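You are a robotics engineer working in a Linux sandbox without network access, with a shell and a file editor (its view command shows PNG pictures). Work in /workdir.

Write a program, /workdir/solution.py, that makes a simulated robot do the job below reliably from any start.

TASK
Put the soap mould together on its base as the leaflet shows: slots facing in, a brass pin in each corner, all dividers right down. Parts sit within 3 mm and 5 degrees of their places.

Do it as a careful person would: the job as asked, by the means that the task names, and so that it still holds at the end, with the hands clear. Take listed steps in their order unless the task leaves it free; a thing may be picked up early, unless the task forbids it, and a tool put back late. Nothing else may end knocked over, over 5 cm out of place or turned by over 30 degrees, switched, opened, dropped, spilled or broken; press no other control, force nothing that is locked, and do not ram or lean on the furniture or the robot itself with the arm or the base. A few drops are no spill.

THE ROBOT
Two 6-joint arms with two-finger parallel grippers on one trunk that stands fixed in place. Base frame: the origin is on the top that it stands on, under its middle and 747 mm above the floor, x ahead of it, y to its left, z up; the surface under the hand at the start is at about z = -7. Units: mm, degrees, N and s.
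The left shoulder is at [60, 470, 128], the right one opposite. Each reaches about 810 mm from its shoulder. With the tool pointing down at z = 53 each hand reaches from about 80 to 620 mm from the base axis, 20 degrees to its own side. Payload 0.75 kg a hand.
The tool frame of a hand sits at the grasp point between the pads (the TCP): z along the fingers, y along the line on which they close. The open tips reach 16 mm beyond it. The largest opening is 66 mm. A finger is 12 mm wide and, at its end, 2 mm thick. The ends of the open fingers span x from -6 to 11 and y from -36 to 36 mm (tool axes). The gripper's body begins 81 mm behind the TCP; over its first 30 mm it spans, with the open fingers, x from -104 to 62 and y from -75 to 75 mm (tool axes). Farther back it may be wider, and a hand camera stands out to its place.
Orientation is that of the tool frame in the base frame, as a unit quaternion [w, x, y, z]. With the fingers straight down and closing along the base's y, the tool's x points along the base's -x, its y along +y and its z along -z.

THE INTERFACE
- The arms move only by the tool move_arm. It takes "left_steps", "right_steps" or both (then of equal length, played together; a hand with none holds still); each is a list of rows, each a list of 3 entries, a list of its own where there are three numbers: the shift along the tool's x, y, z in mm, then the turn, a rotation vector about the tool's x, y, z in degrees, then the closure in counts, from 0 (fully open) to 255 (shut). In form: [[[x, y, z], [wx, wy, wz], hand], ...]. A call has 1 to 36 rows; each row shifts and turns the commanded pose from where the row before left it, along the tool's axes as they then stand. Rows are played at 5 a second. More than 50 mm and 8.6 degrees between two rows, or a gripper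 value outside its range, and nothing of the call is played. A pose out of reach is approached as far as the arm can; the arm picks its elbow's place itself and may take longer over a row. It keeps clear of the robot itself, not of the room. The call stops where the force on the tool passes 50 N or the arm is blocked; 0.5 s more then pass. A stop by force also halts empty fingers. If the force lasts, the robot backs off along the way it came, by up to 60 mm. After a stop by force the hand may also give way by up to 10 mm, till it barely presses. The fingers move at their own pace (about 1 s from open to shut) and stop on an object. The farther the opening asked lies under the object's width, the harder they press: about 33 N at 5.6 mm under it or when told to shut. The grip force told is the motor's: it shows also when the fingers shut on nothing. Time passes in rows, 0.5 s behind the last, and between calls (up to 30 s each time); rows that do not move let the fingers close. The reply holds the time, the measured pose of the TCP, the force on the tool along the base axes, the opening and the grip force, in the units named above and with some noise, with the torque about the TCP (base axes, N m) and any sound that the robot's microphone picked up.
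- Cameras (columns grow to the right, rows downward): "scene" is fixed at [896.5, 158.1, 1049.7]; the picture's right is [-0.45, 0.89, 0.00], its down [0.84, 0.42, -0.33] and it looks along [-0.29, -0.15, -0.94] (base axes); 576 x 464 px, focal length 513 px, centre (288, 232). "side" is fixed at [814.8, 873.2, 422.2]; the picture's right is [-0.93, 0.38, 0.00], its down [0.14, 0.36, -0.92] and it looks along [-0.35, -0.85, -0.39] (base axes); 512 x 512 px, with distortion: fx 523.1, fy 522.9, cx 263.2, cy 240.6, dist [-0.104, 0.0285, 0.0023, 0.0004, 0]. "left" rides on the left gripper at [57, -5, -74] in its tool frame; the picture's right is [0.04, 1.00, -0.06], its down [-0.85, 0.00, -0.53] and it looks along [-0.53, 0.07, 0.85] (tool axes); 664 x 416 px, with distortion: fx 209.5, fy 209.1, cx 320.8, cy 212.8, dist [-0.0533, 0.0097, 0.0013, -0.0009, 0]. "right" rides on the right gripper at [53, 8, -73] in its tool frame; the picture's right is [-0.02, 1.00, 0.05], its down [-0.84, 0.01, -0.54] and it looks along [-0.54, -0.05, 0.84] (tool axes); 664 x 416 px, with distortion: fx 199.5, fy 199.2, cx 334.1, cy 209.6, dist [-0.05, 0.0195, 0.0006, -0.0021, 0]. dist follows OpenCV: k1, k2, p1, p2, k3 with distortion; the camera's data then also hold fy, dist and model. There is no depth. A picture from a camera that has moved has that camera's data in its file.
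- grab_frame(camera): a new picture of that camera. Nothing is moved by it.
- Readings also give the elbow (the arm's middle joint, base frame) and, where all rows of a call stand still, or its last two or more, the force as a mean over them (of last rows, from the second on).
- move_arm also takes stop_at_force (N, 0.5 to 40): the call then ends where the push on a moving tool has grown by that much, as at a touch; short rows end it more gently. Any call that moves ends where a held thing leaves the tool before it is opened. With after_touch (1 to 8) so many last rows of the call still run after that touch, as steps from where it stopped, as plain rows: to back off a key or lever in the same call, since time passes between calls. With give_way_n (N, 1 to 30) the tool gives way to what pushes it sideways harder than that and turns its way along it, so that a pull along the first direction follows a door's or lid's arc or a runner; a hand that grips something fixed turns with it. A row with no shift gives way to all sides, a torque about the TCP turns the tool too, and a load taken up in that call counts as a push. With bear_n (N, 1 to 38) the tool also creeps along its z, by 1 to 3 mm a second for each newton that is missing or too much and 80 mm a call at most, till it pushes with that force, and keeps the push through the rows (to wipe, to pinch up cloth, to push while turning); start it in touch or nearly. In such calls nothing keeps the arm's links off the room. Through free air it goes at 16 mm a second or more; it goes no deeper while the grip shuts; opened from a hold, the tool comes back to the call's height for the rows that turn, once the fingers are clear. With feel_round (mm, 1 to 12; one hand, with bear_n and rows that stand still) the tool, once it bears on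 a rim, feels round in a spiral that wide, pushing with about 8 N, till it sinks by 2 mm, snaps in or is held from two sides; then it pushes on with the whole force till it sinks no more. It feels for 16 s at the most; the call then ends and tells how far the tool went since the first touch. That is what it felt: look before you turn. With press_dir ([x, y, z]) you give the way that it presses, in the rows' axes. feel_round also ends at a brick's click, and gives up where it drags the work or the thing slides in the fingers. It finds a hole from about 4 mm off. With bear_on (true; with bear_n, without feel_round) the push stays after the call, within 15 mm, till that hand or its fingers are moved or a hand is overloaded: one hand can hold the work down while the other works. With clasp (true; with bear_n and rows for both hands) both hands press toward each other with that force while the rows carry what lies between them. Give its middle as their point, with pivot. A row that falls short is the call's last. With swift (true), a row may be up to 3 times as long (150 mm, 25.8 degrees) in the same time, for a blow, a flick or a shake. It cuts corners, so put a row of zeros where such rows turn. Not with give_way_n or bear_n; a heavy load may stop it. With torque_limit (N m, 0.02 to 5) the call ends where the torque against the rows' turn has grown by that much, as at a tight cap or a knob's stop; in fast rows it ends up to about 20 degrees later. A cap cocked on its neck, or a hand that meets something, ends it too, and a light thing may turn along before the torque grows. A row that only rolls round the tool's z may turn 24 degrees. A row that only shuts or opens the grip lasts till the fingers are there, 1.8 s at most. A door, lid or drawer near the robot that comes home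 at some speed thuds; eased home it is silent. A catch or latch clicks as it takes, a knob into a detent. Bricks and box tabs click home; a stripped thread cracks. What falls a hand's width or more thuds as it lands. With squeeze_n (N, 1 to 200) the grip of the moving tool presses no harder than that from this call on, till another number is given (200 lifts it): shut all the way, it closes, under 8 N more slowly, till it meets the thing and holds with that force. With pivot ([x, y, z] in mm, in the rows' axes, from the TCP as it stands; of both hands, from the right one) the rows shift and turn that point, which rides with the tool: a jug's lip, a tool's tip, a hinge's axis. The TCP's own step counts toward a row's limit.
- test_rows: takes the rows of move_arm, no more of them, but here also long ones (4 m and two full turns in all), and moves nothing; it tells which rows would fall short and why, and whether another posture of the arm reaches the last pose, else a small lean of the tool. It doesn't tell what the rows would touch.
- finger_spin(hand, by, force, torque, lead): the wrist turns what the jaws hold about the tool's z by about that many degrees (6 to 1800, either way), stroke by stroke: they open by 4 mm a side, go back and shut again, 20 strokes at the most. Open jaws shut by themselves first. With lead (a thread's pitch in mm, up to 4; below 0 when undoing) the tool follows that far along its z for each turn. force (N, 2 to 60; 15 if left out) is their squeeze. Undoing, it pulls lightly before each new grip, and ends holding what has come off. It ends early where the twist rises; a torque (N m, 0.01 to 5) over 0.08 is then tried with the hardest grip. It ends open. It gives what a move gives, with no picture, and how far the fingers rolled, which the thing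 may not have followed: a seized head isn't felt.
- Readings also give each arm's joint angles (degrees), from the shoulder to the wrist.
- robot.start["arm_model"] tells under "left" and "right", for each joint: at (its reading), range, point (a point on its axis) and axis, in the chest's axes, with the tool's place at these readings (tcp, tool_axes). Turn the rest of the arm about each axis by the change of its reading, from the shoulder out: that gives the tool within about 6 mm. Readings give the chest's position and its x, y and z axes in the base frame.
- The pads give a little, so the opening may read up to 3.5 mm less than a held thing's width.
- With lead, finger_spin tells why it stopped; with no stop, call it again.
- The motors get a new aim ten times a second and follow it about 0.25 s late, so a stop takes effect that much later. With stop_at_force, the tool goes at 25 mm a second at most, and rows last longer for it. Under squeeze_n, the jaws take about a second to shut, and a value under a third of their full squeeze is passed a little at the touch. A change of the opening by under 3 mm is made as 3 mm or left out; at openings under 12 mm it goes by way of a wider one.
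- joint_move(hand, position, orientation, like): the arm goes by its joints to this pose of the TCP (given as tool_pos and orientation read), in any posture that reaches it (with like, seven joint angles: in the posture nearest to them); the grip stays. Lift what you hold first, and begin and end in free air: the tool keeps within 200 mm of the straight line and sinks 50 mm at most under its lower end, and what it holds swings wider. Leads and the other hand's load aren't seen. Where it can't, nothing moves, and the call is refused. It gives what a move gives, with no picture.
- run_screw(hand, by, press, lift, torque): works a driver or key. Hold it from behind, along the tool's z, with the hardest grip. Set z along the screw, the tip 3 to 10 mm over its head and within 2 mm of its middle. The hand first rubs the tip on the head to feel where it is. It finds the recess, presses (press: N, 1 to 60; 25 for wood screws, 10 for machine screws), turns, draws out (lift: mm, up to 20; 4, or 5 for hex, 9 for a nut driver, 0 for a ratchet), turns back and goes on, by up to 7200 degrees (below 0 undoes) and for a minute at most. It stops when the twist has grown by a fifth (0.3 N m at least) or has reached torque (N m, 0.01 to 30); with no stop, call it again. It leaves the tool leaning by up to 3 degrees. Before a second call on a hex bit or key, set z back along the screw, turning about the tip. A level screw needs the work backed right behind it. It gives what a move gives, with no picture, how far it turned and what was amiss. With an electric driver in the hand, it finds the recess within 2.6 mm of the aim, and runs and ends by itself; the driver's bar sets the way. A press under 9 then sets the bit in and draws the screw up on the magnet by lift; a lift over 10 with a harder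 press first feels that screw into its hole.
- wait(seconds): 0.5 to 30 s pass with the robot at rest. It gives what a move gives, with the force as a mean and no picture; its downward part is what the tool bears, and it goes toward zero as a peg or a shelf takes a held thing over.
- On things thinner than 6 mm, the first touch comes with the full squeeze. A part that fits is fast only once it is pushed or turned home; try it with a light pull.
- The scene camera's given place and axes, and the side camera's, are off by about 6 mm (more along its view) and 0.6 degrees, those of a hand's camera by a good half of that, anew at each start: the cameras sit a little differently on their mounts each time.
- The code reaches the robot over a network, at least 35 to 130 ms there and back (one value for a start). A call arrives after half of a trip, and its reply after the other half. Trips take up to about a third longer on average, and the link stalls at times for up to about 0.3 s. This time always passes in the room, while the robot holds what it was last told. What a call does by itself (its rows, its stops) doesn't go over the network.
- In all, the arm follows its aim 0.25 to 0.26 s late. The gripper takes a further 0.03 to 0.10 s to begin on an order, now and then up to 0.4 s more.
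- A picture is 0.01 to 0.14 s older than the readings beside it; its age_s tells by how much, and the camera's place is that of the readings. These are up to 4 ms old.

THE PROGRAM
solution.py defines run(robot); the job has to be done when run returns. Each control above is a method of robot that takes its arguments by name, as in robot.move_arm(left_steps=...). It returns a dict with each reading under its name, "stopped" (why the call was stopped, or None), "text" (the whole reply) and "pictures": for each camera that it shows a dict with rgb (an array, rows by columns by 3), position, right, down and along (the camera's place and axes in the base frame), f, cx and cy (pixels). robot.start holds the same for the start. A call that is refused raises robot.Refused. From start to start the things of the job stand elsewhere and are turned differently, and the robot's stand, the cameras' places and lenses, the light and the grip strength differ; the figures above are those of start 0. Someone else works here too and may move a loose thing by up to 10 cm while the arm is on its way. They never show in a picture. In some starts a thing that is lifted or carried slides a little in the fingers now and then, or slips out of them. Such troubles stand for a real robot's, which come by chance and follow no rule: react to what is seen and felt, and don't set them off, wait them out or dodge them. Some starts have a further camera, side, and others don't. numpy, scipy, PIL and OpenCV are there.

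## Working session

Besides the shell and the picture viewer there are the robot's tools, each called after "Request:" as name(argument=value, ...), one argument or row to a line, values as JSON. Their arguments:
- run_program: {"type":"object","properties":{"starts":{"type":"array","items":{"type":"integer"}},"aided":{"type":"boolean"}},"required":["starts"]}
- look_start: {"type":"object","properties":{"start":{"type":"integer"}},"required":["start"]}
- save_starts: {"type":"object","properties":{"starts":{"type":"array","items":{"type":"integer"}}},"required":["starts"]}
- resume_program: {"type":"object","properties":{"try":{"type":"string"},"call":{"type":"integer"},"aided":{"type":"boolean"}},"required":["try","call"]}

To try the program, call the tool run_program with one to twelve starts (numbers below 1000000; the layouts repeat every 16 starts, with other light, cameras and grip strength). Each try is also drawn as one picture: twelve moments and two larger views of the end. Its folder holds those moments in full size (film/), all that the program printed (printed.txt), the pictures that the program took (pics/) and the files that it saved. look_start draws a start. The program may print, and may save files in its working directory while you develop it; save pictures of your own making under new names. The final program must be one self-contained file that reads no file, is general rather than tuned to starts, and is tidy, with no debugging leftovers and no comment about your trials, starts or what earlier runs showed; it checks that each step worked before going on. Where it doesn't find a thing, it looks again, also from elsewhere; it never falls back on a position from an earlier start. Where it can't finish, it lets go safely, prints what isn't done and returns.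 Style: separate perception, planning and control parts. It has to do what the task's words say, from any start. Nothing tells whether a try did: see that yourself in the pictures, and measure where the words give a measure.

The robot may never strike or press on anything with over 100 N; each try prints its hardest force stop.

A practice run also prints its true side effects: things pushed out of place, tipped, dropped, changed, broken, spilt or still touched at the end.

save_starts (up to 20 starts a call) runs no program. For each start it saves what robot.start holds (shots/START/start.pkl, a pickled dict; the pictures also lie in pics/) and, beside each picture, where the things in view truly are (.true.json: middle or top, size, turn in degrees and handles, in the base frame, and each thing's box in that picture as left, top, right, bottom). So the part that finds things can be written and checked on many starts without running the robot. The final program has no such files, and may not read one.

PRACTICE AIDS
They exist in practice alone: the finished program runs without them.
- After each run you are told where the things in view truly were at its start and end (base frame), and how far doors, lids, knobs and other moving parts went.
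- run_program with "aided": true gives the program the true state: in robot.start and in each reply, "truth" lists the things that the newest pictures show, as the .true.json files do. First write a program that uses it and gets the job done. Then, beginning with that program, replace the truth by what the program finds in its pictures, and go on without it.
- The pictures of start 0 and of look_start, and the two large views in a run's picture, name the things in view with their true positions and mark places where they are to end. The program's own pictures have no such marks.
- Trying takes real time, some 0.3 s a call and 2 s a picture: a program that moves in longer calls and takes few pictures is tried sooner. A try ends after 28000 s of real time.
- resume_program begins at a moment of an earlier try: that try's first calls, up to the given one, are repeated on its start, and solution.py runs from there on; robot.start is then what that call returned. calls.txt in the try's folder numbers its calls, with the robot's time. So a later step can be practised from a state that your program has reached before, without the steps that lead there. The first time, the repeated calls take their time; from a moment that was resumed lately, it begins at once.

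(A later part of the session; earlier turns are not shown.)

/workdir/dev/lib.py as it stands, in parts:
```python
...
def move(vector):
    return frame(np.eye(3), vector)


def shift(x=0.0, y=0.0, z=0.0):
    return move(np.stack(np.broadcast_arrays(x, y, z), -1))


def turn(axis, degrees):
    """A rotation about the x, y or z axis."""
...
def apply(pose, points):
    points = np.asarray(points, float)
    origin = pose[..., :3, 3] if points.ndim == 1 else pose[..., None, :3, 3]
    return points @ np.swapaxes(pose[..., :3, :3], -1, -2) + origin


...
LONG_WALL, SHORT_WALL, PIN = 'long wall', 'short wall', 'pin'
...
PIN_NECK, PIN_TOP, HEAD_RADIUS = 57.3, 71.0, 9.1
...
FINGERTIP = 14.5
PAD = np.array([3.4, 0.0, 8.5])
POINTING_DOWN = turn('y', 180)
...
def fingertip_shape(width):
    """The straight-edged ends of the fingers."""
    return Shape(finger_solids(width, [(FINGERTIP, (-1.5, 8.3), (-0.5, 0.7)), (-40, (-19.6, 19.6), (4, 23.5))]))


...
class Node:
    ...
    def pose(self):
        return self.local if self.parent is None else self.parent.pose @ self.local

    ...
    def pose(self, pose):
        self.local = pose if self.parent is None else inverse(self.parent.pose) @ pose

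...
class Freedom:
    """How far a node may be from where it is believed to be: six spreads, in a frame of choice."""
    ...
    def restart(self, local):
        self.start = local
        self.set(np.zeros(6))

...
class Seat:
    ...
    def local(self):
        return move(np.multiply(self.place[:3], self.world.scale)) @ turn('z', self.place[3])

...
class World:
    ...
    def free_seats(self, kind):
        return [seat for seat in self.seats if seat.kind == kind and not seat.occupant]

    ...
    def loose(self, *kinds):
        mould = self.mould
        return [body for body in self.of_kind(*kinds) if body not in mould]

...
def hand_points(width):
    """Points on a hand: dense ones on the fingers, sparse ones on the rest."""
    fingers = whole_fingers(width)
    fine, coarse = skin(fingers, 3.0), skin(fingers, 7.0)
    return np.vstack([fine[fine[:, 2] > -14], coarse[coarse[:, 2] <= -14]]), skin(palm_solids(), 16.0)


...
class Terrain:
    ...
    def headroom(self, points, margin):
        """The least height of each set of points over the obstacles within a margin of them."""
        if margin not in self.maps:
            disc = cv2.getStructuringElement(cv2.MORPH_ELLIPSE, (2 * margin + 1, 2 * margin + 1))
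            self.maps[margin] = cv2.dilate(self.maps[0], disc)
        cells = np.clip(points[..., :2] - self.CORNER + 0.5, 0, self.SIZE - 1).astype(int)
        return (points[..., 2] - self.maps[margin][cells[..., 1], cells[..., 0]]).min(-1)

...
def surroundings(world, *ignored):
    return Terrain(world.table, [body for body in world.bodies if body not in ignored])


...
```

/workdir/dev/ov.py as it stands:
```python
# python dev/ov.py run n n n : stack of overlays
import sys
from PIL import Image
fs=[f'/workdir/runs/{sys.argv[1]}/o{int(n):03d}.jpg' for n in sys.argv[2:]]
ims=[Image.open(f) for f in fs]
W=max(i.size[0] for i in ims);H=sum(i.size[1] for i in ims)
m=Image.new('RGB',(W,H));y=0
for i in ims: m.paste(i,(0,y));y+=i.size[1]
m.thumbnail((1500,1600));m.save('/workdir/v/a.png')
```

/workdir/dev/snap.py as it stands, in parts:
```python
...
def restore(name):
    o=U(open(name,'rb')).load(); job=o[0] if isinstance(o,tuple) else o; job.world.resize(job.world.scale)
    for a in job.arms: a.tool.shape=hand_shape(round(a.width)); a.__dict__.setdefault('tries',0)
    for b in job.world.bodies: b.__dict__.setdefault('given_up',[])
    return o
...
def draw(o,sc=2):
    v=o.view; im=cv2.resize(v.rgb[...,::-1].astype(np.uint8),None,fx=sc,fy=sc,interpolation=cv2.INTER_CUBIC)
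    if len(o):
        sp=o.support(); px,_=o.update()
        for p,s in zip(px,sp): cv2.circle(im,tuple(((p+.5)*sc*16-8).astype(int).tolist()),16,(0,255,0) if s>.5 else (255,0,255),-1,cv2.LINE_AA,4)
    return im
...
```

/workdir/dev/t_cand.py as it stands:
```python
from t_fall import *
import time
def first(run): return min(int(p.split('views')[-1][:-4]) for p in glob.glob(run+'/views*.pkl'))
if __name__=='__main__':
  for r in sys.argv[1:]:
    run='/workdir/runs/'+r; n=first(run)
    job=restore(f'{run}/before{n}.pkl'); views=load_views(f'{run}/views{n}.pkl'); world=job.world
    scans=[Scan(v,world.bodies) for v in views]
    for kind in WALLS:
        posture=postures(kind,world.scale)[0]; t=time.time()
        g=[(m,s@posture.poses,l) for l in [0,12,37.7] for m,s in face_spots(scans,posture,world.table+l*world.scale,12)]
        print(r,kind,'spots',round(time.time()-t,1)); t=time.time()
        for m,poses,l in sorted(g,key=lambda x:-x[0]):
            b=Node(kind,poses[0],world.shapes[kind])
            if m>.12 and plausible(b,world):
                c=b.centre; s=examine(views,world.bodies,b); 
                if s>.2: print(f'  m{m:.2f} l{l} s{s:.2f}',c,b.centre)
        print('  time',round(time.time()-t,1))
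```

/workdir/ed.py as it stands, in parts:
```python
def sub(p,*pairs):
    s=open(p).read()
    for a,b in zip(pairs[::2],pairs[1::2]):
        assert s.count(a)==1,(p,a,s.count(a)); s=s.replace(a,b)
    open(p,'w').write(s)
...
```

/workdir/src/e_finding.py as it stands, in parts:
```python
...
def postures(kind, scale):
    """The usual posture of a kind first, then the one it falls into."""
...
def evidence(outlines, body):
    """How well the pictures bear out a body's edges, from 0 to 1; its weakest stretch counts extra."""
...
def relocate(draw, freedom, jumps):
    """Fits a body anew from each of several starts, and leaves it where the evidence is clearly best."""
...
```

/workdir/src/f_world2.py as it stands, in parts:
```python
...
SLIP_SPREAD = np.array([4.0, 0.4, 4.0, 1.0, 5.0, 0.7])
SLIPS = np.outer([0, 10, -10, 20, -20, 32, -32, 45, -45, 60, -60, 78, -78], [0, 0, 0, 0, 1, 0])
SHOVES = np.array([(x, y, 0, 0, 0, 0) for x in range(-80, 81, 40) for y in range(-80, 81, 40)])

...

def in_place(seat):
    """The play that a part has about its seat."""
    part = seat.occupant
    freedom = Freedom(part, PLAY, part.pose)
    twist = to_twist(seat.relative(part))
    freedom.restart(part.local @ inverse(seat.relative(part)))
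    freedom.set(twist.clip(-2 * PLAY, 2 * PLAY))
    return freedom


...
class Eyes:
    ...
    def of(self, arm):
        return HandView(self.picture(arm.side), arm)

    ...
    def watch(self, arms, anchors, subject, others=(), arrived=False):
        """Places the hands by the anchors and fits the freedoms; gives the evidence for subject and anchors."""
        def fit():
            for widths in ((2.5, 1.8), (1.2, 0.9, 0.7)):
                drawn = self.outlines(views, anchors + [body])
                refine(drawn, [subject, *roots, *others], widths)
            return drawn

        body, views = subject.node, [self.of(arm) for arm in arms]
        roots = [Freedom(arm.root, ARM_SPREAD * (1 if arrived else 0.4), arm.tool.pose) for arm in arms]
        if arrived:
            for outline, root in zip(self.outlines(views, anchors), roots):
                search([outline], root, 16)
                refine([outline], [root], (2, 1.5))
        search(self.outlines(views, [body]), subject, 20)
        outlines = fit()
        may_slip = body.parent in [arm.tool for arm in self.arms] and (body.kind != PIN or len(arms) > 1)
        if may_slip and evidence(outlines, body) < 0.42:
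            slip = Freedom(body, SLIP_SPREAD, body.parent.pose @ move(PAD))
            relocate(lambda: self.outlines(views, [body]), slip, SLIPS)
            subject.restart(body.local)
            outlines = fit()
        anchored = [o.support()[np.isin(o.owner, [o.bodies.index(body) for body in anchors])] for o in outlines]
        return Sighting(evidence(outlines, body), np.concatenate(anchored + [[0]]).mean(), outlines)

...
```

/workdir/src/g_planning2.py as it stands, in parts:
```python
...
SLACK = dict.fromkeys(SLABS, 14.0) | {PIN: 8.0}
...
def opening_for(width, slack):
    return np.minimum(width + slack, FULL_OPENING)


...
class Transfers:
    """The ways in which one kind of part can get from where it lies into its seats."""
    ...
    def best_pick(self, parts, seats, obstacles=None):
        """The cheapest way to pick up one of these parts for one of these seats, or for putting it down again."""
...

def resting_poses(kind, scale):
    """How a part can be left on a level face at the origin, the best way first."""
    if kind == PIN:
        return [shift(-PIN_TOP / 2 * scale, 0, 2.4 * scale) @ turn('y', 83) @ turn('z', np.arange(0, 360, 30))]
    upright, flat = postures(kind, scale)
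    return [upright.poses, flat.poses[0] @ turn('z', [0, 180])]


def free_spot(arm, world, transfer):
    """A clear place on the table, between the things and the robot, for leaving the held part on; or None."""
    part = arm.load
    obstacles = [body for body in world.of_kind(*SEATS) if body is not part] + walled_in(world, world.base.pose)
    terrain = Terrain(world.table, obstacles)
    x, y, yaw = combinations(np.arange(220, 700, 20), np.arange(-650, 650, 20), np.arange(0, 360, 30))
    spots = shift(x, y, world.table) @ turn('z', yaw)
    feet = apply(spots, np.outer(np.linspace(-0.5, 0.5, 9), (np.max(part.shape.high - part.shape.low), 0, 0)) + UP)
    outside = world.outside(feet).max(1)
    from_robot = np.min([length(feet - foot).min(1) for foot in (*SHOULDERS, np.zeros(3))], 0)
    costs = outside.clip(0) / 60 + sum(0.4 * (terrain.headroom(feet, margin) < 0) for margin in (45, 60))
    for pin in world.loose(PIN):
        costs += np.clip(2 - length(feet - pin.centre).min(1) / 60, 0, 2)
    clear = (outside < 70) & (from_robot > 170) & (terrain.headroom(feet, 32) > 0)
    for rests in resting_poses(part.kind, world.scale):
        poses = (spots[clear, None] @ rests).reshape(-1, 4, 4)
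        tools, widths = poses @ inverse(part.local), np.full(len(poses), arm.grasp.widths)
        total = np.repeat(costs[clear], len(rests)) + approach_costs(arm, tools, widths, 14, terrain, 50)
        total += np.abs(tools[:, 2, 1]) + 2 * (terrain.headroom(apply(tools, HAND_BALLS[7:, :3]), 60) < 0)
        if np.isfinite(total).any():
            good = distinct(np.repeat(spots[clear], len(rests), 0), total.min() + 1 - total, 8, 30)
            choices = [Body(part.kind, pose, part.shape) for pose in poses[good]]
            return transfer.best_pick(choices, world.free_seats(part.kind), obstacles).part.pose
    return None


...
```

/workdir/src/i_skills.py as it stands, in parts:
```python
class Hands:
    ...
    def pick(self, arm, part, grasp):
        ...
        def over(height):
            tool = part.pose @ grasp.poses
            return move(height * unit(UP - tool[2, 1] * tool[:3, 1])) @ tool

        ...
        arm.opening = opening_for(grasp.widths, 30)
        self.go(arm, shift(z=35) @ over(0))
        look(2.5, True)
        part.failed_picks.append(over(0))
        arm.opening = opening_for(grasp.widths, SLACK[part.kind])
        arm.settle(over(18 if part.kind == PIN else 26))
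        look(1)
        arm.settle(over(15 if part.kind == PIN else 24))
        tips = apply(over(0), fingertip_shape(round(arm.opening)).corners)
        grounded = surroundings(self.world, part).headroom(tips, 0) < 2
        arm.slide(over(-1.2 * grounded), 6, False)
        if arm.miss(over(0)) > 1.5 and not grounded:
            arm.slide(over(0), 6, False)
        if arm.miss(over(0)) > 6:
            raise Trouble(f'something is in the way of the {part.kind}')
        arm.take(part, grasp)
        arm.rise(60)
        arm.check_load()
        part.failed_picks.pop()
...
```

```bash
cd /workdir && cat src/e_finding.py
```

```text
# ======================================================================================================
# Perception: finding things of unknown place
# ======================================================================================================

WORKSPACE = np.array([(60.0, -760.0), (860.0, 760.0)])
TONE_SPREAD = {WOOD: (0.35, 0.25, 0.35), WHITE: (0.35, 0.22, 0.22), BLUE: (0.55, 0.35, 0.3)}


@dataclass
class Posture:
    """How a kind of thing may rest: its poses over a level spot, and the plain face that then shows."""

    kind: str
    poses: np.ndarray
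    face: np.ndarray
    material: int

    def probes(self):
        """Points just inside the face's edges, points just outside, and the edge that each is on."""
        inside, outside = [], []
        for a, b, c in zip(self.face, np.roll(self.face, -1, 0), np.roll(self.face, -2, 0)):
            count = int(np.clip(length(b - a) / 14, 2, 12))
            points = a + np.outer(np.arange(count) + 0.5, b - a) / count
            points = points[np.abs(points[:, 0]) > (26 if self.kind == CROSS_DIVIDER else -1)]
            inside.append(points + unit(c - b) * min(4, length(c - b) / 2))
            outside.append(points - unit(c - b) * 4)
        return np.vstack(inside + outside), np.repeat(np.arange(4), [len(points) for points in inside])


def postures(kind, scale):
    """The usual posture of a kind first, then the one it falls into."""
    def rectangle(x, y, z):
        return np.array([(-x, -y, z), (x, -y, z), (x, y, z), (-x, y, z)]) * scale

    both_ways = turn('z', [0, 180])
    if kind in THICKNESS:
        x, y, z, material = {BASE: (112.5, 65.5, LINER_TOP, WHITE), WALL_BOARD: (135, 115, 0, BLUE),
                             PIN_BOARD: (125, 95, 0, BLUE)}[kind]
        poses = shift(z=THICKNESS[kind] * scale) @ both_ways[:1 + (kind == PIN_BOARD)]
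        return [Posture(kind, poses, rectangle(x, y, z + THICKNESS[kind]), material)]
    x, y, z = SLABS[kind]
    material = WOOD if kind in WALLS else WHITE
    flat = shift(z=y * scale) @ both_ways @ turn('x', 90) @ shift(z=-z / 2 * scale)
    return [Posture(kind, both_ways[:1], rectangle(x, y, z), material),
            Posture(kind, flat, rectangle(x, z / 2, 2 * y), material)]


class Scan:
    """A picture together with what the known bodies hide and explain in it."""

    def __init__(self, view, bodies):
        self.view = view
        grid = np.mgrid[1:view.size[1]:3, 1:view.size[0]:3][::-1].transpose(1, 2, 0)
        depth, _, material, _ = cast(bodies, view.eye, view.rays(grid.reshape(-1, 2)))
        self.depth, material = (cv2.resize(np.float32(a).reshape(grid.shape[:2]), view.size.tolist(),
                                           interpolation=cv2.INTER_NEAREST) for a in (depth.clip(0, 9e3), material))
        table, wood, pin = (cv2.dilate(np.uint8(material == m), np.ones((7, 7))) > 0 for m in (TABLE, WOOD, BRASS))
        table_tone = palette_in(view, bodies)[TABLE, 0, 2]
        background = np.select([wood, table], [table_tone - 0.25, table_tone], max(table_tone, -0.25))
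        self.yellow = np.float32((background - view.tone[..., 2]) * ~pin)

    def at(self, image, points):
        """An image's values at these points, and what this picture's word counts for there."""
        pixels, distance = self.view.project(points), length(points - self.view.eye)
        shown = self.view.sees(pixels) & (lookup(self.depth, pixels) > distance - 6)
        return lookup(image, pixels), shown * np.minimum(1, 1.3 * self.view.focal[0] / distance) ** 2


def looks_like(tones, material):
    return np.exp(-((((tones - tone(PALETTE[material, 0])) / TONE_SPREAD[material]) ** 2).sum(-1) / 4) ** 2)


def face_merit(scans, posture, spots):
    """For each spot, how much the pictures look like the face's colour within an edge all round."""
    probes, edge = posture.probes()
    points = apply(spots, probes)
    total, seen = np.zeros((2, len(spots), len(edge)))
    for scan in scans:
        (inside, outside), (weight, _) = (np.split(a, 2, 1) for a in scan.at(scan.view.tone, points))
        step = length(inside - outside) if posture.material != WHITE else (inside - outside)[..., 0]
        total += weight * looks_like(inside, posture.material) * np.clip(step / 0.25, 0, 1) ** 2
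        seen += weight
    merit = total / np.maximum(seen, 0.15)
    weakest = np.minimum(merit[:, edge == 0].mean(1), merit[:, edge == 2].mean(1))
    overall = total.sum(1) / np.maximum(seen, 0.15).sum(1)
    return (overall + weakest) / 2 if posture.kind in SLABS else overall


def face_edges(scan, posture, level):
    """The straight edges, laid on a level, that have the face's colour on their left."""
    ends = scan.view.on_level(scan.view.segments, level).reshape(-1, 2, 3)
    ends = ends[((ends[..., :2] > WORKSPACE[0]) & (ends[..., :2] < WORKSPACE[1])).all((1, 2))]
    ends = np.vstack([ends, ends[:, ::-1]])
    tones, weight = scan.at(scan.view.tone, ends.mean(1) + 2.5 * np.cross(UP, unit(ends[:, 1] - ends[:, 0])))
    worth = looks_like(tones, posture.material) * np.sqrt(weight) * np.minimum(length(ends[:, 1] - ends[:, 0]), 50)
    return ends[np.argsort(-worth)[:min(100, np.sum(worth > 8))]]


def face_spots(scans, posture, level, count):
    """The likeliest spots for a face, grown from the straight edges in the pictures."""
    rng = np.random.default_rng(0)
    ends = np.vstack([face_edges(scan, posture, level + posture.face[0, 2]) for scan in scans])
    x, y, _ = (ends[:, 1] - ends[:, 0]).T
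    spots = []
    for k in range(1 if posture.kind in SLABS else 2):
        for share in (0, 0.5, 1):
            anchor = posture.face[k] + share * (posture.face[k + 1] - posture.face[k])
            spots.append(move(ends[:, 0] + share * (ends[:, 1] - ends[:, 0]))
                         @ turn('z', np.degrees(np.arctan2(y, x)) - 90 * k) @ move(-anchor))
    spots = np.concatenate(spots)
    if not len(spots):
        return []
    spots = spots[distinct(spots, face_merit(scans, posture, spots), 5 * count + 10, 8)]
    for spread in ((30, 2, 1.5), (12, 3, 1.5), (5, 1.2, 0.8), (2, 0.6, 0.4)):
        x, y, yaw = (rng.normal(size=(50, 3)) * spread * (rng.random((50, 3)) < 0.6) * (np.arange(50) > 0)[:, None]).T
        trials = spots[:, None] @ shift(x, y) @ turn('z', yaw)
        merit = face_merit(scans, posture, trials.reshape(-1, 4, 4)).reshape(len(spots), -1)
        spots = trials[np.arange(len(spots)), merit.argmax(1)]
    return [(merit[k].max(), spots[k]) for k in distinct(spots, merit.max(1), count, 12)]


def distinct(spots, merit, count, gap):
    """The indices of the best spots that do not lie on one another."""
    merit, chosen = merit.copy(), []
    while len(chosen) < count and merit.max() >= 0:
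        chosen.append(merit.argmax())
        relative = inverse(spots[chosen[-1]]) @ spots
        near = (np.abs(relative[:, :2, 3]) < (4 * gap, gap)).all(1)
        merit[near & (np.abs(wrap(heading(relative), 180)) < gap)] = -1
    return chosen


def rough_scale(views, table):
    """The size of the parts, going by the base's white liner."""
    scales, scans = np.arange(0.9, 1.11, 0.025), [Scan(view, []) for view in views]
    merits = [sum(merit for merit, _ in face_spots(scans, postures(BASE, k)[0], table, 1)) for k in scales]
    return scales[np.argmax(merits)]


def leaflet_pose(scan, table):
    """The likeliest pose for the leaflet and its merit, going by the two rows of four drawings on it."""
    rng = np.random.default_rng(0)
    x, y = combinations(np.arange(4) * 100 - 157, (65, 198))
    inked, blank = [(-25, 0), (25, 0), (0, -16), (0, 14)], [(-28, -44), (0, -50), (28, -50), (-22, 50)]
    probes = np.c_[x, y][:, None] + (inked + blank)
    probes = apply(turn('x', LEAFLET_SLOPE), np.c_[probes.reshape(-1, 2), np.zeros(64)])
    ink = cv2.blur(cv2.morphologyEx(scan.view.tone[..., 0], cv2.MORPH_OPEN, np.ones((5, 5))), (5, 5))

    def drawn(poses):
        light, weight = (a.reshape(-1, 8, 2, 4) for a in scan.at(ink, apply(poses, probes)))
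        darker = np.median(light[:, :, 1], (1, 2))[:, None, None, None] - light
        likely = np.stack([np.clip(darker[:, :, 0] / 0.25, 0, 1), np.exp(-(darker[:, :, 1] / 0.15) ** 2)], 2)
        return np.where(weight > 0, likely, 0.55).mean(3).prod(2).mean(1)

    x, y, yaw = combinations(np.arange(100, 500, 10), np.arange(-550, 550, 16), np.arange(30, 150, 6))
    trials = shift(x, y, table) @ turn('z', yaw)
    for spread in (8, 4, 2, 0):
        merit = in_batches(drawn, trials, 2000)
        best = trials[np.argsort(-merit)[:40]]
        x, y, yaw = rng.normal(size=(3, 2000)) * spread
        trials = np.repeat(best, 50, 0) @ shift(x, y) @ turn('z', yaw / 3)
    return merit.max(), best[0]


def pin_poses(scans, world, count):
    """The likeliest poses for pins: a yellow blob in all pictures, with a yellow streak from it."""
    grid = np.stack(np.meshgrid(*(np.arange(a, b, 4.0) for a, b in WORKSPACE.T), [0.0], indexing='ij'), -1)[:, :, 0]
    levels = world.table + world.scale * np.array([9, 21, 33, 45, 57, 69, 78, 87])
    total, seen = np.zeros((2, len(levels)) + grid.shape[:2], np.float32)
    for scan, (k, level) in itertools.product(scans, enumerate(levels)):
        yellow, weight = scan.at(scan.yellow, grid + level * UP)
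        core = cv2.morphologyEx(yellow.clip(0), cv2.MORPH_OPEN, np.ones((3, 3)))
        blob = cv2.blur(cv2.morphologyEx(core, cv2.MORPH_TOPHAT, np.ones((9, 9))), (3, 3))
        total[k] += weight * np.tanh(blob / 0.35) ** 2
        seen[k] += weight
    merit, poses = total / (seen + 0.4), []
    for _ in range(count):
        k, i, j = np.unravel_index(merit.argmax(), merit.shape)
        merit[max(k - 2, 0):k + 3, max(i - 4, 0):i + 5, max(j - 4, 0):j + 5] = 0
        poses.append(pin_near(scans, world, grid[i, j] + levels[k] * UP))
    return poses


def pin_near(scans, world, head):
    """The merit and the pose of the likeliest pin with its head near a point."""
    rng = np.random.default_rng(0)
    heads, axes = np.tile(head, (600, 1)), unit(rng.normal(size=(600, 3)))
    behind = np.array([-4, 0, 4, 14, 22, 30, 38, 46, 56]) * world.scale
    across = np.where(behind < 5, [[-14], [-5], [5], [14]], [[-7], [-0.5], [0.5], [7]]) * world.scale
    for spread in (4.0, 3.0, 3.0, 2.0, 1.0, 0.5):
        line = heads[:, None] - behind[:, None] * axes[:, None]
        total, seen = np.zeros((2,) + line.shape[:2])
        for scan in scans:
            side = unit(np.cross(axes, heads - scan.view.eye))
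            yellow, weight = scan.at(scan.yellow, line[:, None] + across[..., None] * side[:, None, None])
            ridge = yellow[:, 1:3].min(1) - np.maximum(yellow[:, ::3].max(1), -0.4 * (behind > 5))
            total += weight[:, 1:3].min(1) * np.tanh(np.maximum(ridge, 0) / 0.3) ** 2
            seen += weight[:, 1:3].min(1)
        merit = ((total + 0.08) / (seen + 0.3)).mean(1) * (line[:, -1, 2] > world.table - 2)
        best = np.repeat(np.argsort(-merit * (heads[:, 2] > world.table + 5))[:15], 20)
        jitter = rng.normal(size=(2, 300, 3)) * spread * (np.arange(300) > 0)[:, None]
        heads, axes = heads[best] + jitter[0], unit(axes[best] + jitter[1] / 35)
    return merit.max(), move(heads[0]) @ align(UP, axes[0]) @ shift(z=-HEAD_MIDDLE * world.scale)


def exposure(view, points, bodies):
    """The share of these points that a camera has in free sight."""
    depth = cast(bodies, view.eye, unit(points - view.eye))[0]
    return np.mean(view.sees(view.project(points)) & (depth > length(points - view.eye) - 4))


def best_views(views, bodies, body, count):
    """The views that show most of a body."""
    points = apply(body.pose, body.shape.edge_points[0][::12])
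    sizes = [exposure(view, points, bodies) * view.focal[0] / length(body.centre - view.eye) for view in views]
    return [views[k] for k in np.argsort(sizes)[::-1][:count] if sizes[k] > 0.05]


def edge_support(outlines, body):
    """A body's edge points in its own frame, and how well the pictures show each."""
    points = np.vstack([o.points[o.of(body)] for o in outlines] + [np.zeros((0, 3))])
    return apply(inverse(body.pose), points), np.concatenate([o.support()[o.of(body)] for o in outlines] + [[]])


def evidence(outlines, body):
    """How well the pictures bear out a body's edges, from 0 to 1; its weakest stretch counts extra."""
    points, support = edge_support(outlines, body)
    if len(support) < 8:
        return 0.0
    stretches = np.array_split(support[np.argsort(points[:, 2 if body.kind == PIN else 0])], 5)
    return 0.6 * support.mean() + 0.4 * min(stretch.mean() for stretch in stretches)


def standing(outlines, wall):
    """The evidence that a wall's top is still there, which is full where little of it is in sight."""
    points, support = edge_support(outlines, wall)
    return np.r_[support[points[:, 2] > 35], np.ones(15)].mean()


def relocate(draw, freedom, jumps):
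    """Fits a body anew from each of several starts, and leaves it where the evidence is clearly best."""
    body = freedom.node
    home = best = body.local
    most = evidence(draw(), body) + 0.1
    for jump in jumps:
        freedom.restart(home @ freedom.offset @ from_twist(jump) @ inverse(freedom.offset))
        search(draw(), freedom)
        outlines = draw()
        refine(outlines, [freedom])
        merit = evidence(outlines, body) * min(1, sum(map(len, outlines)) / 40)
        if merit > most:
            best, most = body.local, merit
    freedom.restart(best)


def leaning(body, spread):
    """The freedom of an upright pin, which stands in a hole and can only lean; None for anything else."""
    if body.kind == PIN and angle_between(body.pose[:3, 2], UP) < 10:
        return Freedom(body, (0.5, 0.5, 0.4, spread, spread, 0.01), body.pose)
    return None


def examine(views, bodies, body, freedom=None):
    """Fits a body to the pictures and gives the evidence for it."""
    views, bodies = best_views(views, bodies, body, 5), bodies + [body]
    tilt = 0.1 if body.kind in THICKNESS else 5
    spread = (4, 4, 1.5, tilt, tilt if body.kind == PIN else tilt / 5, 2)
    freedom = freedom or leaning(body, 2.5) or Freedom(body, spread)
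    for widths in ((3, 2), (1.5, 1.0, 0.8)):
        outlines = [Outline(view, bodies, [body], spacing=2.5) for view in views]
        refine(outlines, [freedom], widths)
    return evidence(outlines, body)


def slot_side(views, bodies, wall):
    """How much more the wall's +y side shows dark slots than its other side does."""
    scale = wall.shape.high[2] / WALL_TOP
    x, k = combinations(SLOTS if wall.kind == LONG_WALL else [0], range(5))
    spots = np.c_[x, np.array([(8.3, 16), (8.3, 24), (8.3, 32), (8.3, 38), (6.2, 46.3)])[k]] * scale
    total, seen = np.zeros((2, 2))
    for view, (side, sign) in itertools.product(views, enumerate((1, -1))):
        points = apply(wall.pose, spots * (1, sign, 1) + np.outer((-9, 9, -1.5, 0, 1.5), (1, 0, 0))[:, None])
        pixels, sight = view.project(points), (points - view.eye).reshape(-1, 3)
        free = (cast(bodies, view.eye, unit(sight))[0] > length(sight) - 0.3).reshape(5, -1)
        weight = (free & view.sees(pixels)).all(0) * np.minimum(length(pixels[1] - pixels[0]) / 18, 1) ** 2
        light = lookup(view.tone, pixels)[..., 0]
        total[side] += weight @ np.tanh((light[:2].min(0) - light[2:].min(0)) / 0.25).clip(0)
        seen[side] += weight.sum()
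    return -np.diff((total + 0.3) / (seen + 1))[0]


def plausible(body, world):
    """Whether a body rests on something, and not where another one or the table is known to be."""
    points = apply(body.pose, body.shape.edge_points[0][::5])
    lowest = points[:, 2].min() - world.table
    below, rests = points[points[:, 2] < points[:, 2].min() + 5] - 7 * UP, lowest < 9
    for other in world.bodies:
        gaps, drops = (other.shape.distance(apply(inverse(other.pose), p)) for p in (points, below))
        same_sort = (other.kind in THICKNESS) == (body.kind in THICKNESS)
        if np.mean(gaps < -4) > (0.5 if body.kind == PIN else 0.1) or (same_sort and np.mean(gaps < 2.5) > 0.3):
            return False
        rests |= drops.min() < 2.5
    return rests and lowest > -7 and (body.kind in THICKNESS or world.outside(body.centre) < 130)


def find_stand(kind, view, world):
    """Adds the base or a board to the world, where a picture shows its plain face best."""
    posture = postures(kind, world.scale)[0]
    for merit, spot in face_spots([Scan(view, world.bodies)], posture, world.table, 12):
        rivals = [Node(kind, pose, world.shapes[kind]) for pose in spot @ posture.poses if merit > 0.12]
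        scores = {body: examine([view], world.bodies, body) for body in rivals if plausible(body, world)}
        if scores and max(scores.values()) > 0.25:
            world.add(kind, max(scores, key=scores.get).pose)
            return


def guesses(kind, scans, world, thorough):
    """Poses in which the pictures seem to show a part of a kind, each with its merit."""
    if kind == PIN:
        holes = [*world.pin_holes] + [seat.pose for seat in world.free_seats(PIN) if seat.tries]
        return [(1, pose) for pose in holes] + pin_poses(scans, world, 14)
    levels = 0, THICKNESS[PIN_BOARD], THICKNESS[BASE] + LINER_TOP
    return [(merit, spot @ pose) for posture in postures(kind, world.scale)[:1 + thorough] for level in levels
            for merit, spot in face_spots(scans, posture, world.table + level * world.scale, 12)
            for pose in posture.poses]


def find(kinds, views, world, thorough=True):
    """Adds the missing parts of these kinds to the world, the most evident first.

    Only a thorough search takes in parts that have fallen over or are poorly seen.
    """
    if not any(map(world.missing, kinds)):
        return
    scans = [Scan(view, world.bodies) for view in views]
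    rivals = [Node(kind, pose, world.shapes[kind]) for kind in filter(world.missing, kinds)
              for merit, pose in guesses(kind, scans, world, thorough) if merit > 0.12]
    scores = {body: examine(views, world.bodies, body) for body in rivals if plausible(body, world)}
    for body in sorted(scores, key=scores.get, reverse=True):
        needed = (0.33 if body.kind in WALLS else 0.42) if thorough else 0.55
        if world.missing(body.kind) and scores[body] > needed - 0.1 and plausible(body, world):
            shifted = [Node(body.kind, body.pose @ shift(x), body.shape)
                       for x in ((0, -12, 12, -24, 24) if body.kind in SLABS else [0])]
            score, body = max(((examine(views, world.bodies, each), each) for each in shifted), key=lambda s: s[0])
            if score > needed and plausible(body, world):
                backward = body.kind in WALLS and slot_side(views, world.bodies + [body], body) < 0
                world.add(body.kind, body.pose @ turn('z', 180 * backward))
```

```bash
cd /workdir && grep -v ' \. aim' runs/026_start32/log.txt | awk '$1>=590 && $1<=660' | cut -c1-190 | head -40; python dev/ov.py 026_start32 110 111 114
```

```text
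 596  1188   PRESS_HOME
 597  1192    press -4.00 moved [-0.2 0.1 -0.9]
 599  1192    o107 ev 0.63 0.75 d [-0.1 0.1 0.0 -0.0 0.0 0.0] r 2 1 rel [-0.9 3.2 0.1 0.1 -0.0 -0.0]
 603  1196   o108 ev 0.73 0.82 d [0.8 -2.2 -0.0 0.0 0.0 -0.0] r 1 1 rel [-0.2 0.1 0.1 0.0 0.0 0.0]
 604  1202 FETCH long divider
 604  1202  PICK cost 0.3
 604  1202   PICK right long divider@[518.3 -342.4 29.1] g(pad[0.0 0.0 31.0] z[-0.5 0.0 -0.9] x[0.9 -0.0 -0.5] w4.3)
 607  1213    o109 ev 0.75 0.72 d [1.6 1.5 0.1 0.1 -0.1 0.2] r 1
 609  1214    o110 ev 0.73 0.70 d [0.2 0.1 0.0 0.0 0.0 -0.1] r 2
 614  1221    TAKE long divider@[520.1 -340.8 29.3] g(pad[0.0 0.0 31.0] z[-0.5 0.0 -0.9] x[0.9 -0.0 -0.5] w4.3)
 615  1222      width 3.20 inhand [-0.4 0.0 -0.6 -0.0 -0.0 0.0]
 617  1225    o111 ev 0.00 0.44 d [-0.7 -0.1 -1.0 0.7 20.1 0.1] r 2
 617  1225 DELIVER right
 617  1225  HAND_OVER right left [390.0 0.0 141.6]/-80/0 g(pad[-48.1 0.0 31.0] z[0.9 0.0 -0.5] x[0.5 -0.0 0.9] w4.3)
 622  1237   o112 ev 0.07 0.09 d [-0.1 0.2 -1.8 2.4 -0.4 0.8] r 1 1
 622  1237   TROUBLE the long divider is not seen where it should be
 624  1243 TAKE_STOCK
 627  1253  FOLLOW_STANDS 
 627  1253    moved ev 0.46 0.96 0.71
 633  1272  FIND_MISSING 
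 633  1272  o113 missing []
 633  1272   known: bb(500,-15,16;0) wb(518,-341,1;0) pb(451,295,16;0) lw(557,-69,54;0) sw(588,80,54;0) sw(411,-109,54;0) lw(442,39,54;0) cd(488,296,40;1) ld(266,-614,213;50) cd(440,292,40;0
 633  1272 DELIVER right
 633  1272  PUT_DOWN right [220.0 -390.0 -6.6]/-60/0
 635  1287   o114 ev 0.18 0.75 d [0.4 -0.2 2.4 -2.1 -13.1 -1.1] r 1
 642  1298   o115 ev 0.94 0.75 d [0.5 0.3 0.0 0.2 0.1 0.2] r 0
 642  1298 FETCH long divider
 642  1298  PICK cost 0.3
 642  1298   PICK right long divider@[220.6 -387.8 15.2] g(pad[0.0 0.0 31.0] z[0.5 0.0 -0.9] x[-0.9 0.0 -0.5] w4.3)
 646  1314    o116 ev 0.98 0.93 d [0.3 0.0 0.1 -0.8 -0.3 -0.1] r 1
 648  1315    o117 ev 0.97 0.86 d [0.1 -0.0 0.0 -0.1 -0.0 -0.1] r 1
 653  1322    TAKE long divider@[221.1 -387.8 15.2] g(pad[0.0 0.0 31.0] z[0.5 0.0 -0.9] x[-0.9 0.0 -0.5] w4.3)
 654  1323      width 3.60 inhand [-0.7 0.0 -1.1 0.0 -0.0 0.0]
 656  1326    o118 ev 0.67 0.75 d [0.0 -0.2 -0.4 -0.0 -0.0 0.2] r 1
 656  1326 DELIVER right
 656  1326  INSERT right seat(long divider 0,0)
 657  1334   POST_WATCHER right seat(long divider 0,0)
 659  1342     dist [160, 225] q [45.8 38.3 56.1 0.7 55.6 -1.6]
```

```bash
cd /workdir && grep -v ' \. aim' runs/026_start42/log.txt | grep -v -E ' o[0-9]{3} ev|press|SCRAPE|FOLLOW|moved|FIND_M|known|missing|dist|WATCHER|ENTER|WORK_DOWN|PRESS_HOME|failed' | cut -c1-170 | tail -32
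```

```text
  87   280 DELIVER right
  87   280  INSERT right seat(long wall 0,74)
 107   314 FETCH long wall
 107   314  PICK cost 0.4
 107   314   PICK right long wall@[338.8 -539.2 26.1] g(pad[0.0 0.0 29.4] z[0.2 0.0 -1.0] x[1.0 -0.0 0.2] w15.2)
 109   321    TROUBLE the long wall is not seen where it should be
 111   325 TAKE_STOCK
 120   355 FETCH long wall
 120   355  PICK cost 0.0
 120   355   PICK right long wall@[340.6 -529.6 30.4] g(pad[0.0 0.0 29.4] z[0.2 0.0 -1.0] x[1.0 -0.0 0.2] w15.2)
 128   370    TAKE long wall@[340.8 -529.3 30.3] g(pad[0.0 0.0 29.4] z[0.2 0.0 -1.0] x[1.0 -0.0 0.2] w15.2)
 129   372      width 14.50 inhand [-0.1 -0.0 -1.6 0.0 -0.2 -0.0]
 131   374 DELIVER right
 131   374  INSERT right seat(long wall 0,-74)
 308   618    TROUBLE the long wall has turned in the fingers
 310   624 TAKE_STOCK
 321   660 DELIVER right
 321   660  INSERT right seat(long wall 0,-74)
 554   980   TROUBLE the long wall does not go in
 556   986 TAKE_STOCK
 565  1018 DELIVER right
 565  1018  INSERT right seat(long wall 0,-74)
 718  1230   TROUBLE the long wall does not go in
 720  1235 TAKE_STOCK
 730  1268 DELIVER right
 730  1268  HAND_OVER right left [390.0 0.0 144.7]/100/0 g(pad[42.6 0.0 29.4] z[-0.9 0.0 -0.5] x[0.5 -0.0 -0.9] w15.2)
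 739  1293   TAKE long wall@[391.0 -7.0 165.6] g(pad[42.6 0.0 29.4] z[-0.9 0.0 -0.5] x[0.5 -0.0 -0.9] w15.2)
 740  1295     width 14.20 inhand [0.1 0.0 0.0 -0.0 -0.1 -0.0]
 744  1303 DELIVER left
 744  1303  HAND_OVER left right [463.3 7.7 151.1]/120/45 g(pad[0.0 0.0 29.4] z[0.2 0.0 -1.0] x[-1.0 0.0 -0.2] w15.2)
 750  1328   TROUBLE the long wall is not seen where it should be
 754  1352 END cpu 492 lw- lw[0.3 -0.1 0.6] sw- sw- pp- pp- pp- pp- ld- cd- cd- cd- cd-
```

```bash
cd /workdir && export OMP_NUM_THREADS=1 OPENBLAS_NUM_THREADS=1 && python - <<'E'
from ed import *
sub('src/g_planning2.py','''def resting_poses(kind, scale):
    """How a part can be left on a level face at the origin, the best way first."""
    if kind == PIN:
        return [shift(-PIN_TOP / 2 * scale, 0, 2.4 * scale) @ turn('y', 83) @ turn('z', np.arange(0, 360, 30))]
    upright, flat = postures(kind, scale)
    return [upright.poses, flat.poses[0] @ turn('z', [0, 180])]
''','''def resting_poses(part, scale):
    """How a held part can be left on a level face at the origin: the best way first, and last just as it hangs."""
    corners = apply(POINTING_DOWN @ part.local, part.shape.corners)
    foot = np.r_[corners[:, :2].mean(0), min(corners[:, 2].min(), -FINGERTIP)]
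    hanging = turn('z', [0, 180]) @ move(-foot) @ POINTING_DOWN @ part.local
    if part.kind == PIN:
        lying = shift(-PIN_TOP / 2 * scale, 0, 2.4 * scale) @ turn('y', 83)
        return [lying @ turn('z', np.arange(0, 360, 30)), hanging]
    upright, flat = postures(part.kind, scale)
    return [upright.poses, flat.poses[0] @ turn('z', [0, 180]), hanging]
''','resting_poses(part.kind, world.scale)','resting_poses(part, world.scale)')
sub('src/e_finding.py','''def relocate(draw, freedom, jumps):''','''def relocate(draw, freedom, jumps, needed=0.0):''','most = evidence(draw(), body) + 0.1','most = max(evidence(draw(), body) + 0.1, needed)')
sub('src/f_world2.py','''        may_slip = body.parent in [arm.tool for arm in self.arms] and (body.kind != PIN or len(arms) > 1)
        if may_slip and evidence(outlines, body) < 0.42:
            slip = Freedom(body, SLIP_SPREAD, body.parent.pose @ move(PAD))
            relocate(lambda: self.outlines(views, [body]), slip, SLIPS)
            subject.restart(body.local)
            outlines = fit()
''','''        held = body.parent in [arm.tool for arm in self.arms]
        if held and (body.kind != PIN or len(arms) > 1) and evidence(outlines, body) < 0.42:
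            slip = Freedom(body, SLIP_SPREAD, body.parent.pose @ move(PAD))
            relocate(lambda: self.outlines(views, [body]), slip, slips(body, len(arms) > 1), 0.65 - 0.1 * len(arms))
            subject.restart(body.local)
            outlines = fit()
        if held and len(arms) == 1 and evidence(outlines, body) < 0.2:
            body.local = believed
''','''        body, views = subject.node, [self.of(arm) for arm in arms]
''','''        body, believed, views = subject.node, subject.node.local, [self.of(arm) for arm in arms]
''','''SLIPS = np.outer([0, 10, -10, 20, -20, 32, -32, 45, -45, 60, -60, 78, -78], [0, 0, 0, 0, 1, 0])
''','','''def in_place(seat):''','''def slips(part, seen_sideways):
    """Twists by which a held part may have turned between the pads, or lie farther along them than was thought."""
    turned = np.outer([0, 10, -10, 20, -20, 32, -32, 45, -45, 60, -60, 78, -78], [0, 0, 0, 0, 1, 0])
    slid = np.outer([14, -14, 28, -28, 45, -45], np.r_[part.local[:3, 0], 0, 0, 0])
    return np.vstack([turned, slid]) if seen_sideways and part.kind != PIN else turned


def in_place(seat):''')
sub('src/i_skills.py','''        tips = apply(over(0), fingertip_shape(round(arm.opening)).corners)
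        grounded = surroundings(self.world, part).headroom(tips, 0) < 2
''','''        tips = hand_points(round(arm.opening))[0]
        grounded = surroundings(self.world).headroom(apply(over(0), tips[tips[:, 2] > PAD[2]]), 0) < 2
''')
E
python build.py dev/z_trace.py; cd dev; cat t_find.py; cat > t_gr.py <<'E'
from snap import *
# old versus new 'grounded' at every planned pick
for run in sorted(glob.glob('/workdir/runs/026_start*'))[:7]:
    L=[l for l in open(run+'/log.txt') if ' FETCH ' in l]; T={}
    out=[]
    for l in L:
        n=int(l.split()[0]); kind=l.split('FETCH ')[1].strip(); job=restore(f'{run}/job{n}.pkl'); w=job.world
        if not w.loose(kind): continue
        if kind not in T: T[kind]=Transfers(kind,w,job.arms)
        t=T[kind]; t.world,t.arms=w,job.arms; p=t.best_pick(w.loose(kind),w.free_seats(kind))
        if np.isinf(p.cost): continue
        tool=p.part.pose@p.turn@p.grasp.poses; o=round(opening_for(p.grasp.widths,SLACK[kind])); tips=hand_points(o)[0]
        out.append(f"{kind[0]}{p.grasp.widths:.0f}:{surroundings(w,p.part).headroom(apply(tool,fingertip_shape(o).corners),0):.0f}/{surroundings(w).headroom(apply(tool,tips[tips[:,2]>PAD[2]]),0):.0f}")
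    print(run[-7:],*out)
E
python t_gr.py
```

```text
# re-runs the survey's finder on saved views; prints differences from what the run found
from t_cand import *
import re
for run in sys.argv[1:]:
    if not glob.glob(run+'/views*.pkl'): continue
    n=first(run); job=restore(f'{run}/before{n}.pkl'); views=load_views(f'{run}/views{n}.pkl'); w=job.world; t=time.time()
    job.eyes.find_missing(views)
    old=[(k,np.array(list(map(float,c.split(','))))) for k,c in re.findall(r'(\w\w)\(([-\d,]+);',next(l for l in open(run+'/log.txt') if 'known:' in l))]
    odd=[]
    for b in w.of_kind(*SEATS):
        k=b.kind[0]+b.kind.split()[-1][0]; d=min([length(c-b.centre) for kk,c in old if kk==k]+[999])
        if d>3: odd.append(f'{k}{b.centre} d{d:.0f}')
    ev=[(b.kind[0]+b.kind.split()[-1][0],examine(views,[x for x in w.bodies if x is not b],b)) for b in w.of_kind(*SEATS)]
    print(run[-11:],f'{time.time()-t:.0f}s','missing',[k for k in SEATS if w.missing(k)],odd,' '.join(f'{k}{e*100:.0f}' for k,e in ev),'slots',' '.join(f'{slot_side(views,w.bodies,b):.2f}' for b in w.of_kind(*WALLS)),flush=True)
start32 l17:26/26 l17:27/27 s17:28/28 s17:26/26 p19:32/32 p19:32/32 p6:2/2 p15:1/-0 p19:4/4 l4:24/24 l4:23/23 c4:28/28 c4:13/13 c4:28/28 c4:13/13
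start34 l17:5/5 l17:49/49 l17:25/26 l17:22/22 s17:28/28 s17:27/27 p19:31/31 p19:2/2 p6:4/4
start37 l16:23/23 l16:23/23 s16:24/24 s16:22/22 p18:29/29 p18:6/6 p5:5/5 p13:13/0 p13:12/0 l4:21/21 c4:25/25 c4:12/25 c4:24/24 c4:24/24
start38 l16:26/26 l16:26/26
start41 l15:20/20 l15:20/20 s15:22/22 s15:19/19 p17:29/29 p17:27/27 p13:15/0 p17:-1/-20 p13:14/0 p13:12/0 p13:12/0 p13:12/0 p13:13/0
start42 l15:4/4 l15:24/24 l15:26/-26 l15:23/23
start45 l16:25/25 l16:25/25 l16:24/24 l16:25/25 s16:26/26 s16:24/24 p19:31/31 p6:8/8 p19:32/32
```

```bash
cd /workdir && export OMP_NUM_THREADS=1 OPENBLAS_NUM_THREADS=1 && cd dev && (python t_find.py ../runs/025_* > /tmp/f1.txt 2>&1 & python t_find.py ../runs/026_start{32,34,37,41,45,59} > /tmp/f2.txt 2>&1; wait); cat /tmp/f1.txt /tmp/f2.txt
```

```text
025_start33 57s missing [] [] sw84 sw86 lw61 lw61 ld81 cd82 cd83 cd78 cd79 pp74 pp66 pp62 pp61 slots 0.89 0.84 0.72 0.81
025_start35 56s missing [] [] sw83 sw82 lw72 lw70 cd88 ld84 cd85 cd79 cd86 pp83 pp75 pp71 pp62 slots 0.79 0.87 0.74 0.85
025_start39 92s missing ['pin'] [] sw84 lw69 sw75 cd84 cd83 ld81 cd76 cd81 lw54 pp83 pp77 pp70 slots 0.85 0.72 0.73 0.73
025_start40 59s missing [] [] lw82 lw70 sw63 sw74 ld83 cd86 cd88 cd84 cd85 pp89 pp77 pp70 pp71 slots 0.76 0.64 0.61 0.82
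025_start43 58s missing [] ['sw[ 497.4 -313.7   35.3] d46', 'lw[ 512.4 -449.5   36.2] d46'] sw77 sw71 lw66 lw75 cd85 ld77 cd81 cd80 cd77 pp79 pp76 pp70 pp68 slots 0.87 0.82 0.67 0.78
025_start44 60s missing [] [] lw73 sw79 sw67 lw67 cd88 ld83 cd88 cd80 cd87 pp78 pp49 pp69 pp64 slots 0.81 0.85 0.54 0.77
025_start47 61s missing [] [] sw74 lw63 lw63 sw73 cd88 cd89 cd80 ld78 cd88 pp77 pp76 pp70 pp69 slots 0.85 0.78 0.79 0.85
025_start62 54s missing [] [] sw75 lw69 lw61 sw61 ld79 cd81 cd79 cd79 cd71 pp62 pp60 pp57 pp55 slots 0.84 0.87 0.90 0.77
026_start32 59s missing [] [] lw78 sw84 sw77 lw64 cd87 ld81 cd86 cd81 cd83 pp87 pp83 pp68 pp69 slots 0.92 0.78 0.77 0.74
026_start34 90s missing ['long wall'] ['pp[616.7 238.4  17.6] d6'] sw77 sw67 cd90 cd84 ld78 cd82 cd80 lw55 pp73 pp77 pp65 pp66 slots 0.84 0.92 0.89
026_start37 59s missing [] [] sw91 sw77 lw73 lw73 ld86 cd82 cd86 cd80 cd72 pp88 pp89 pp83 pp65 slots 0.84 0.75 0.73 0.91
026_start41 90s missing [] [] lw80 sw76 sw76 cd92 cd91 cd93 ld81 cd87 lw59 pp86 pp83 pp77 pp70 slots 0.81 0.88 0.93 0.67
026_start45 61s missing [] [] sw76 sw75 lw64 lw61 ld88 cd84 cd84 cd86 cd84 pp80 pp66 pp58 pp56 slots 0.82 0.84 0.84 0.78
026_start59 60s missing [] ['pp[615.9 267.0  21.3] d54'] sw73 lw65 lw62 sw62 cd78 ld77 cd82 cd74 cd78 pp74 pp71 pp69 pp61 slots 0.78 0.65 0.79 0.78
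```

```bash
cd /workdir && grep -h missing runs/025_start39/log.txt runs/026_start34/log.txt | head -5
```

```text
  52   151  o001 missing ['pin']
  62   206  o002 missing []
 355   768  o062 missing []
  47   130  o001 missing ['long wall']
  61   202  o002 missing []
```

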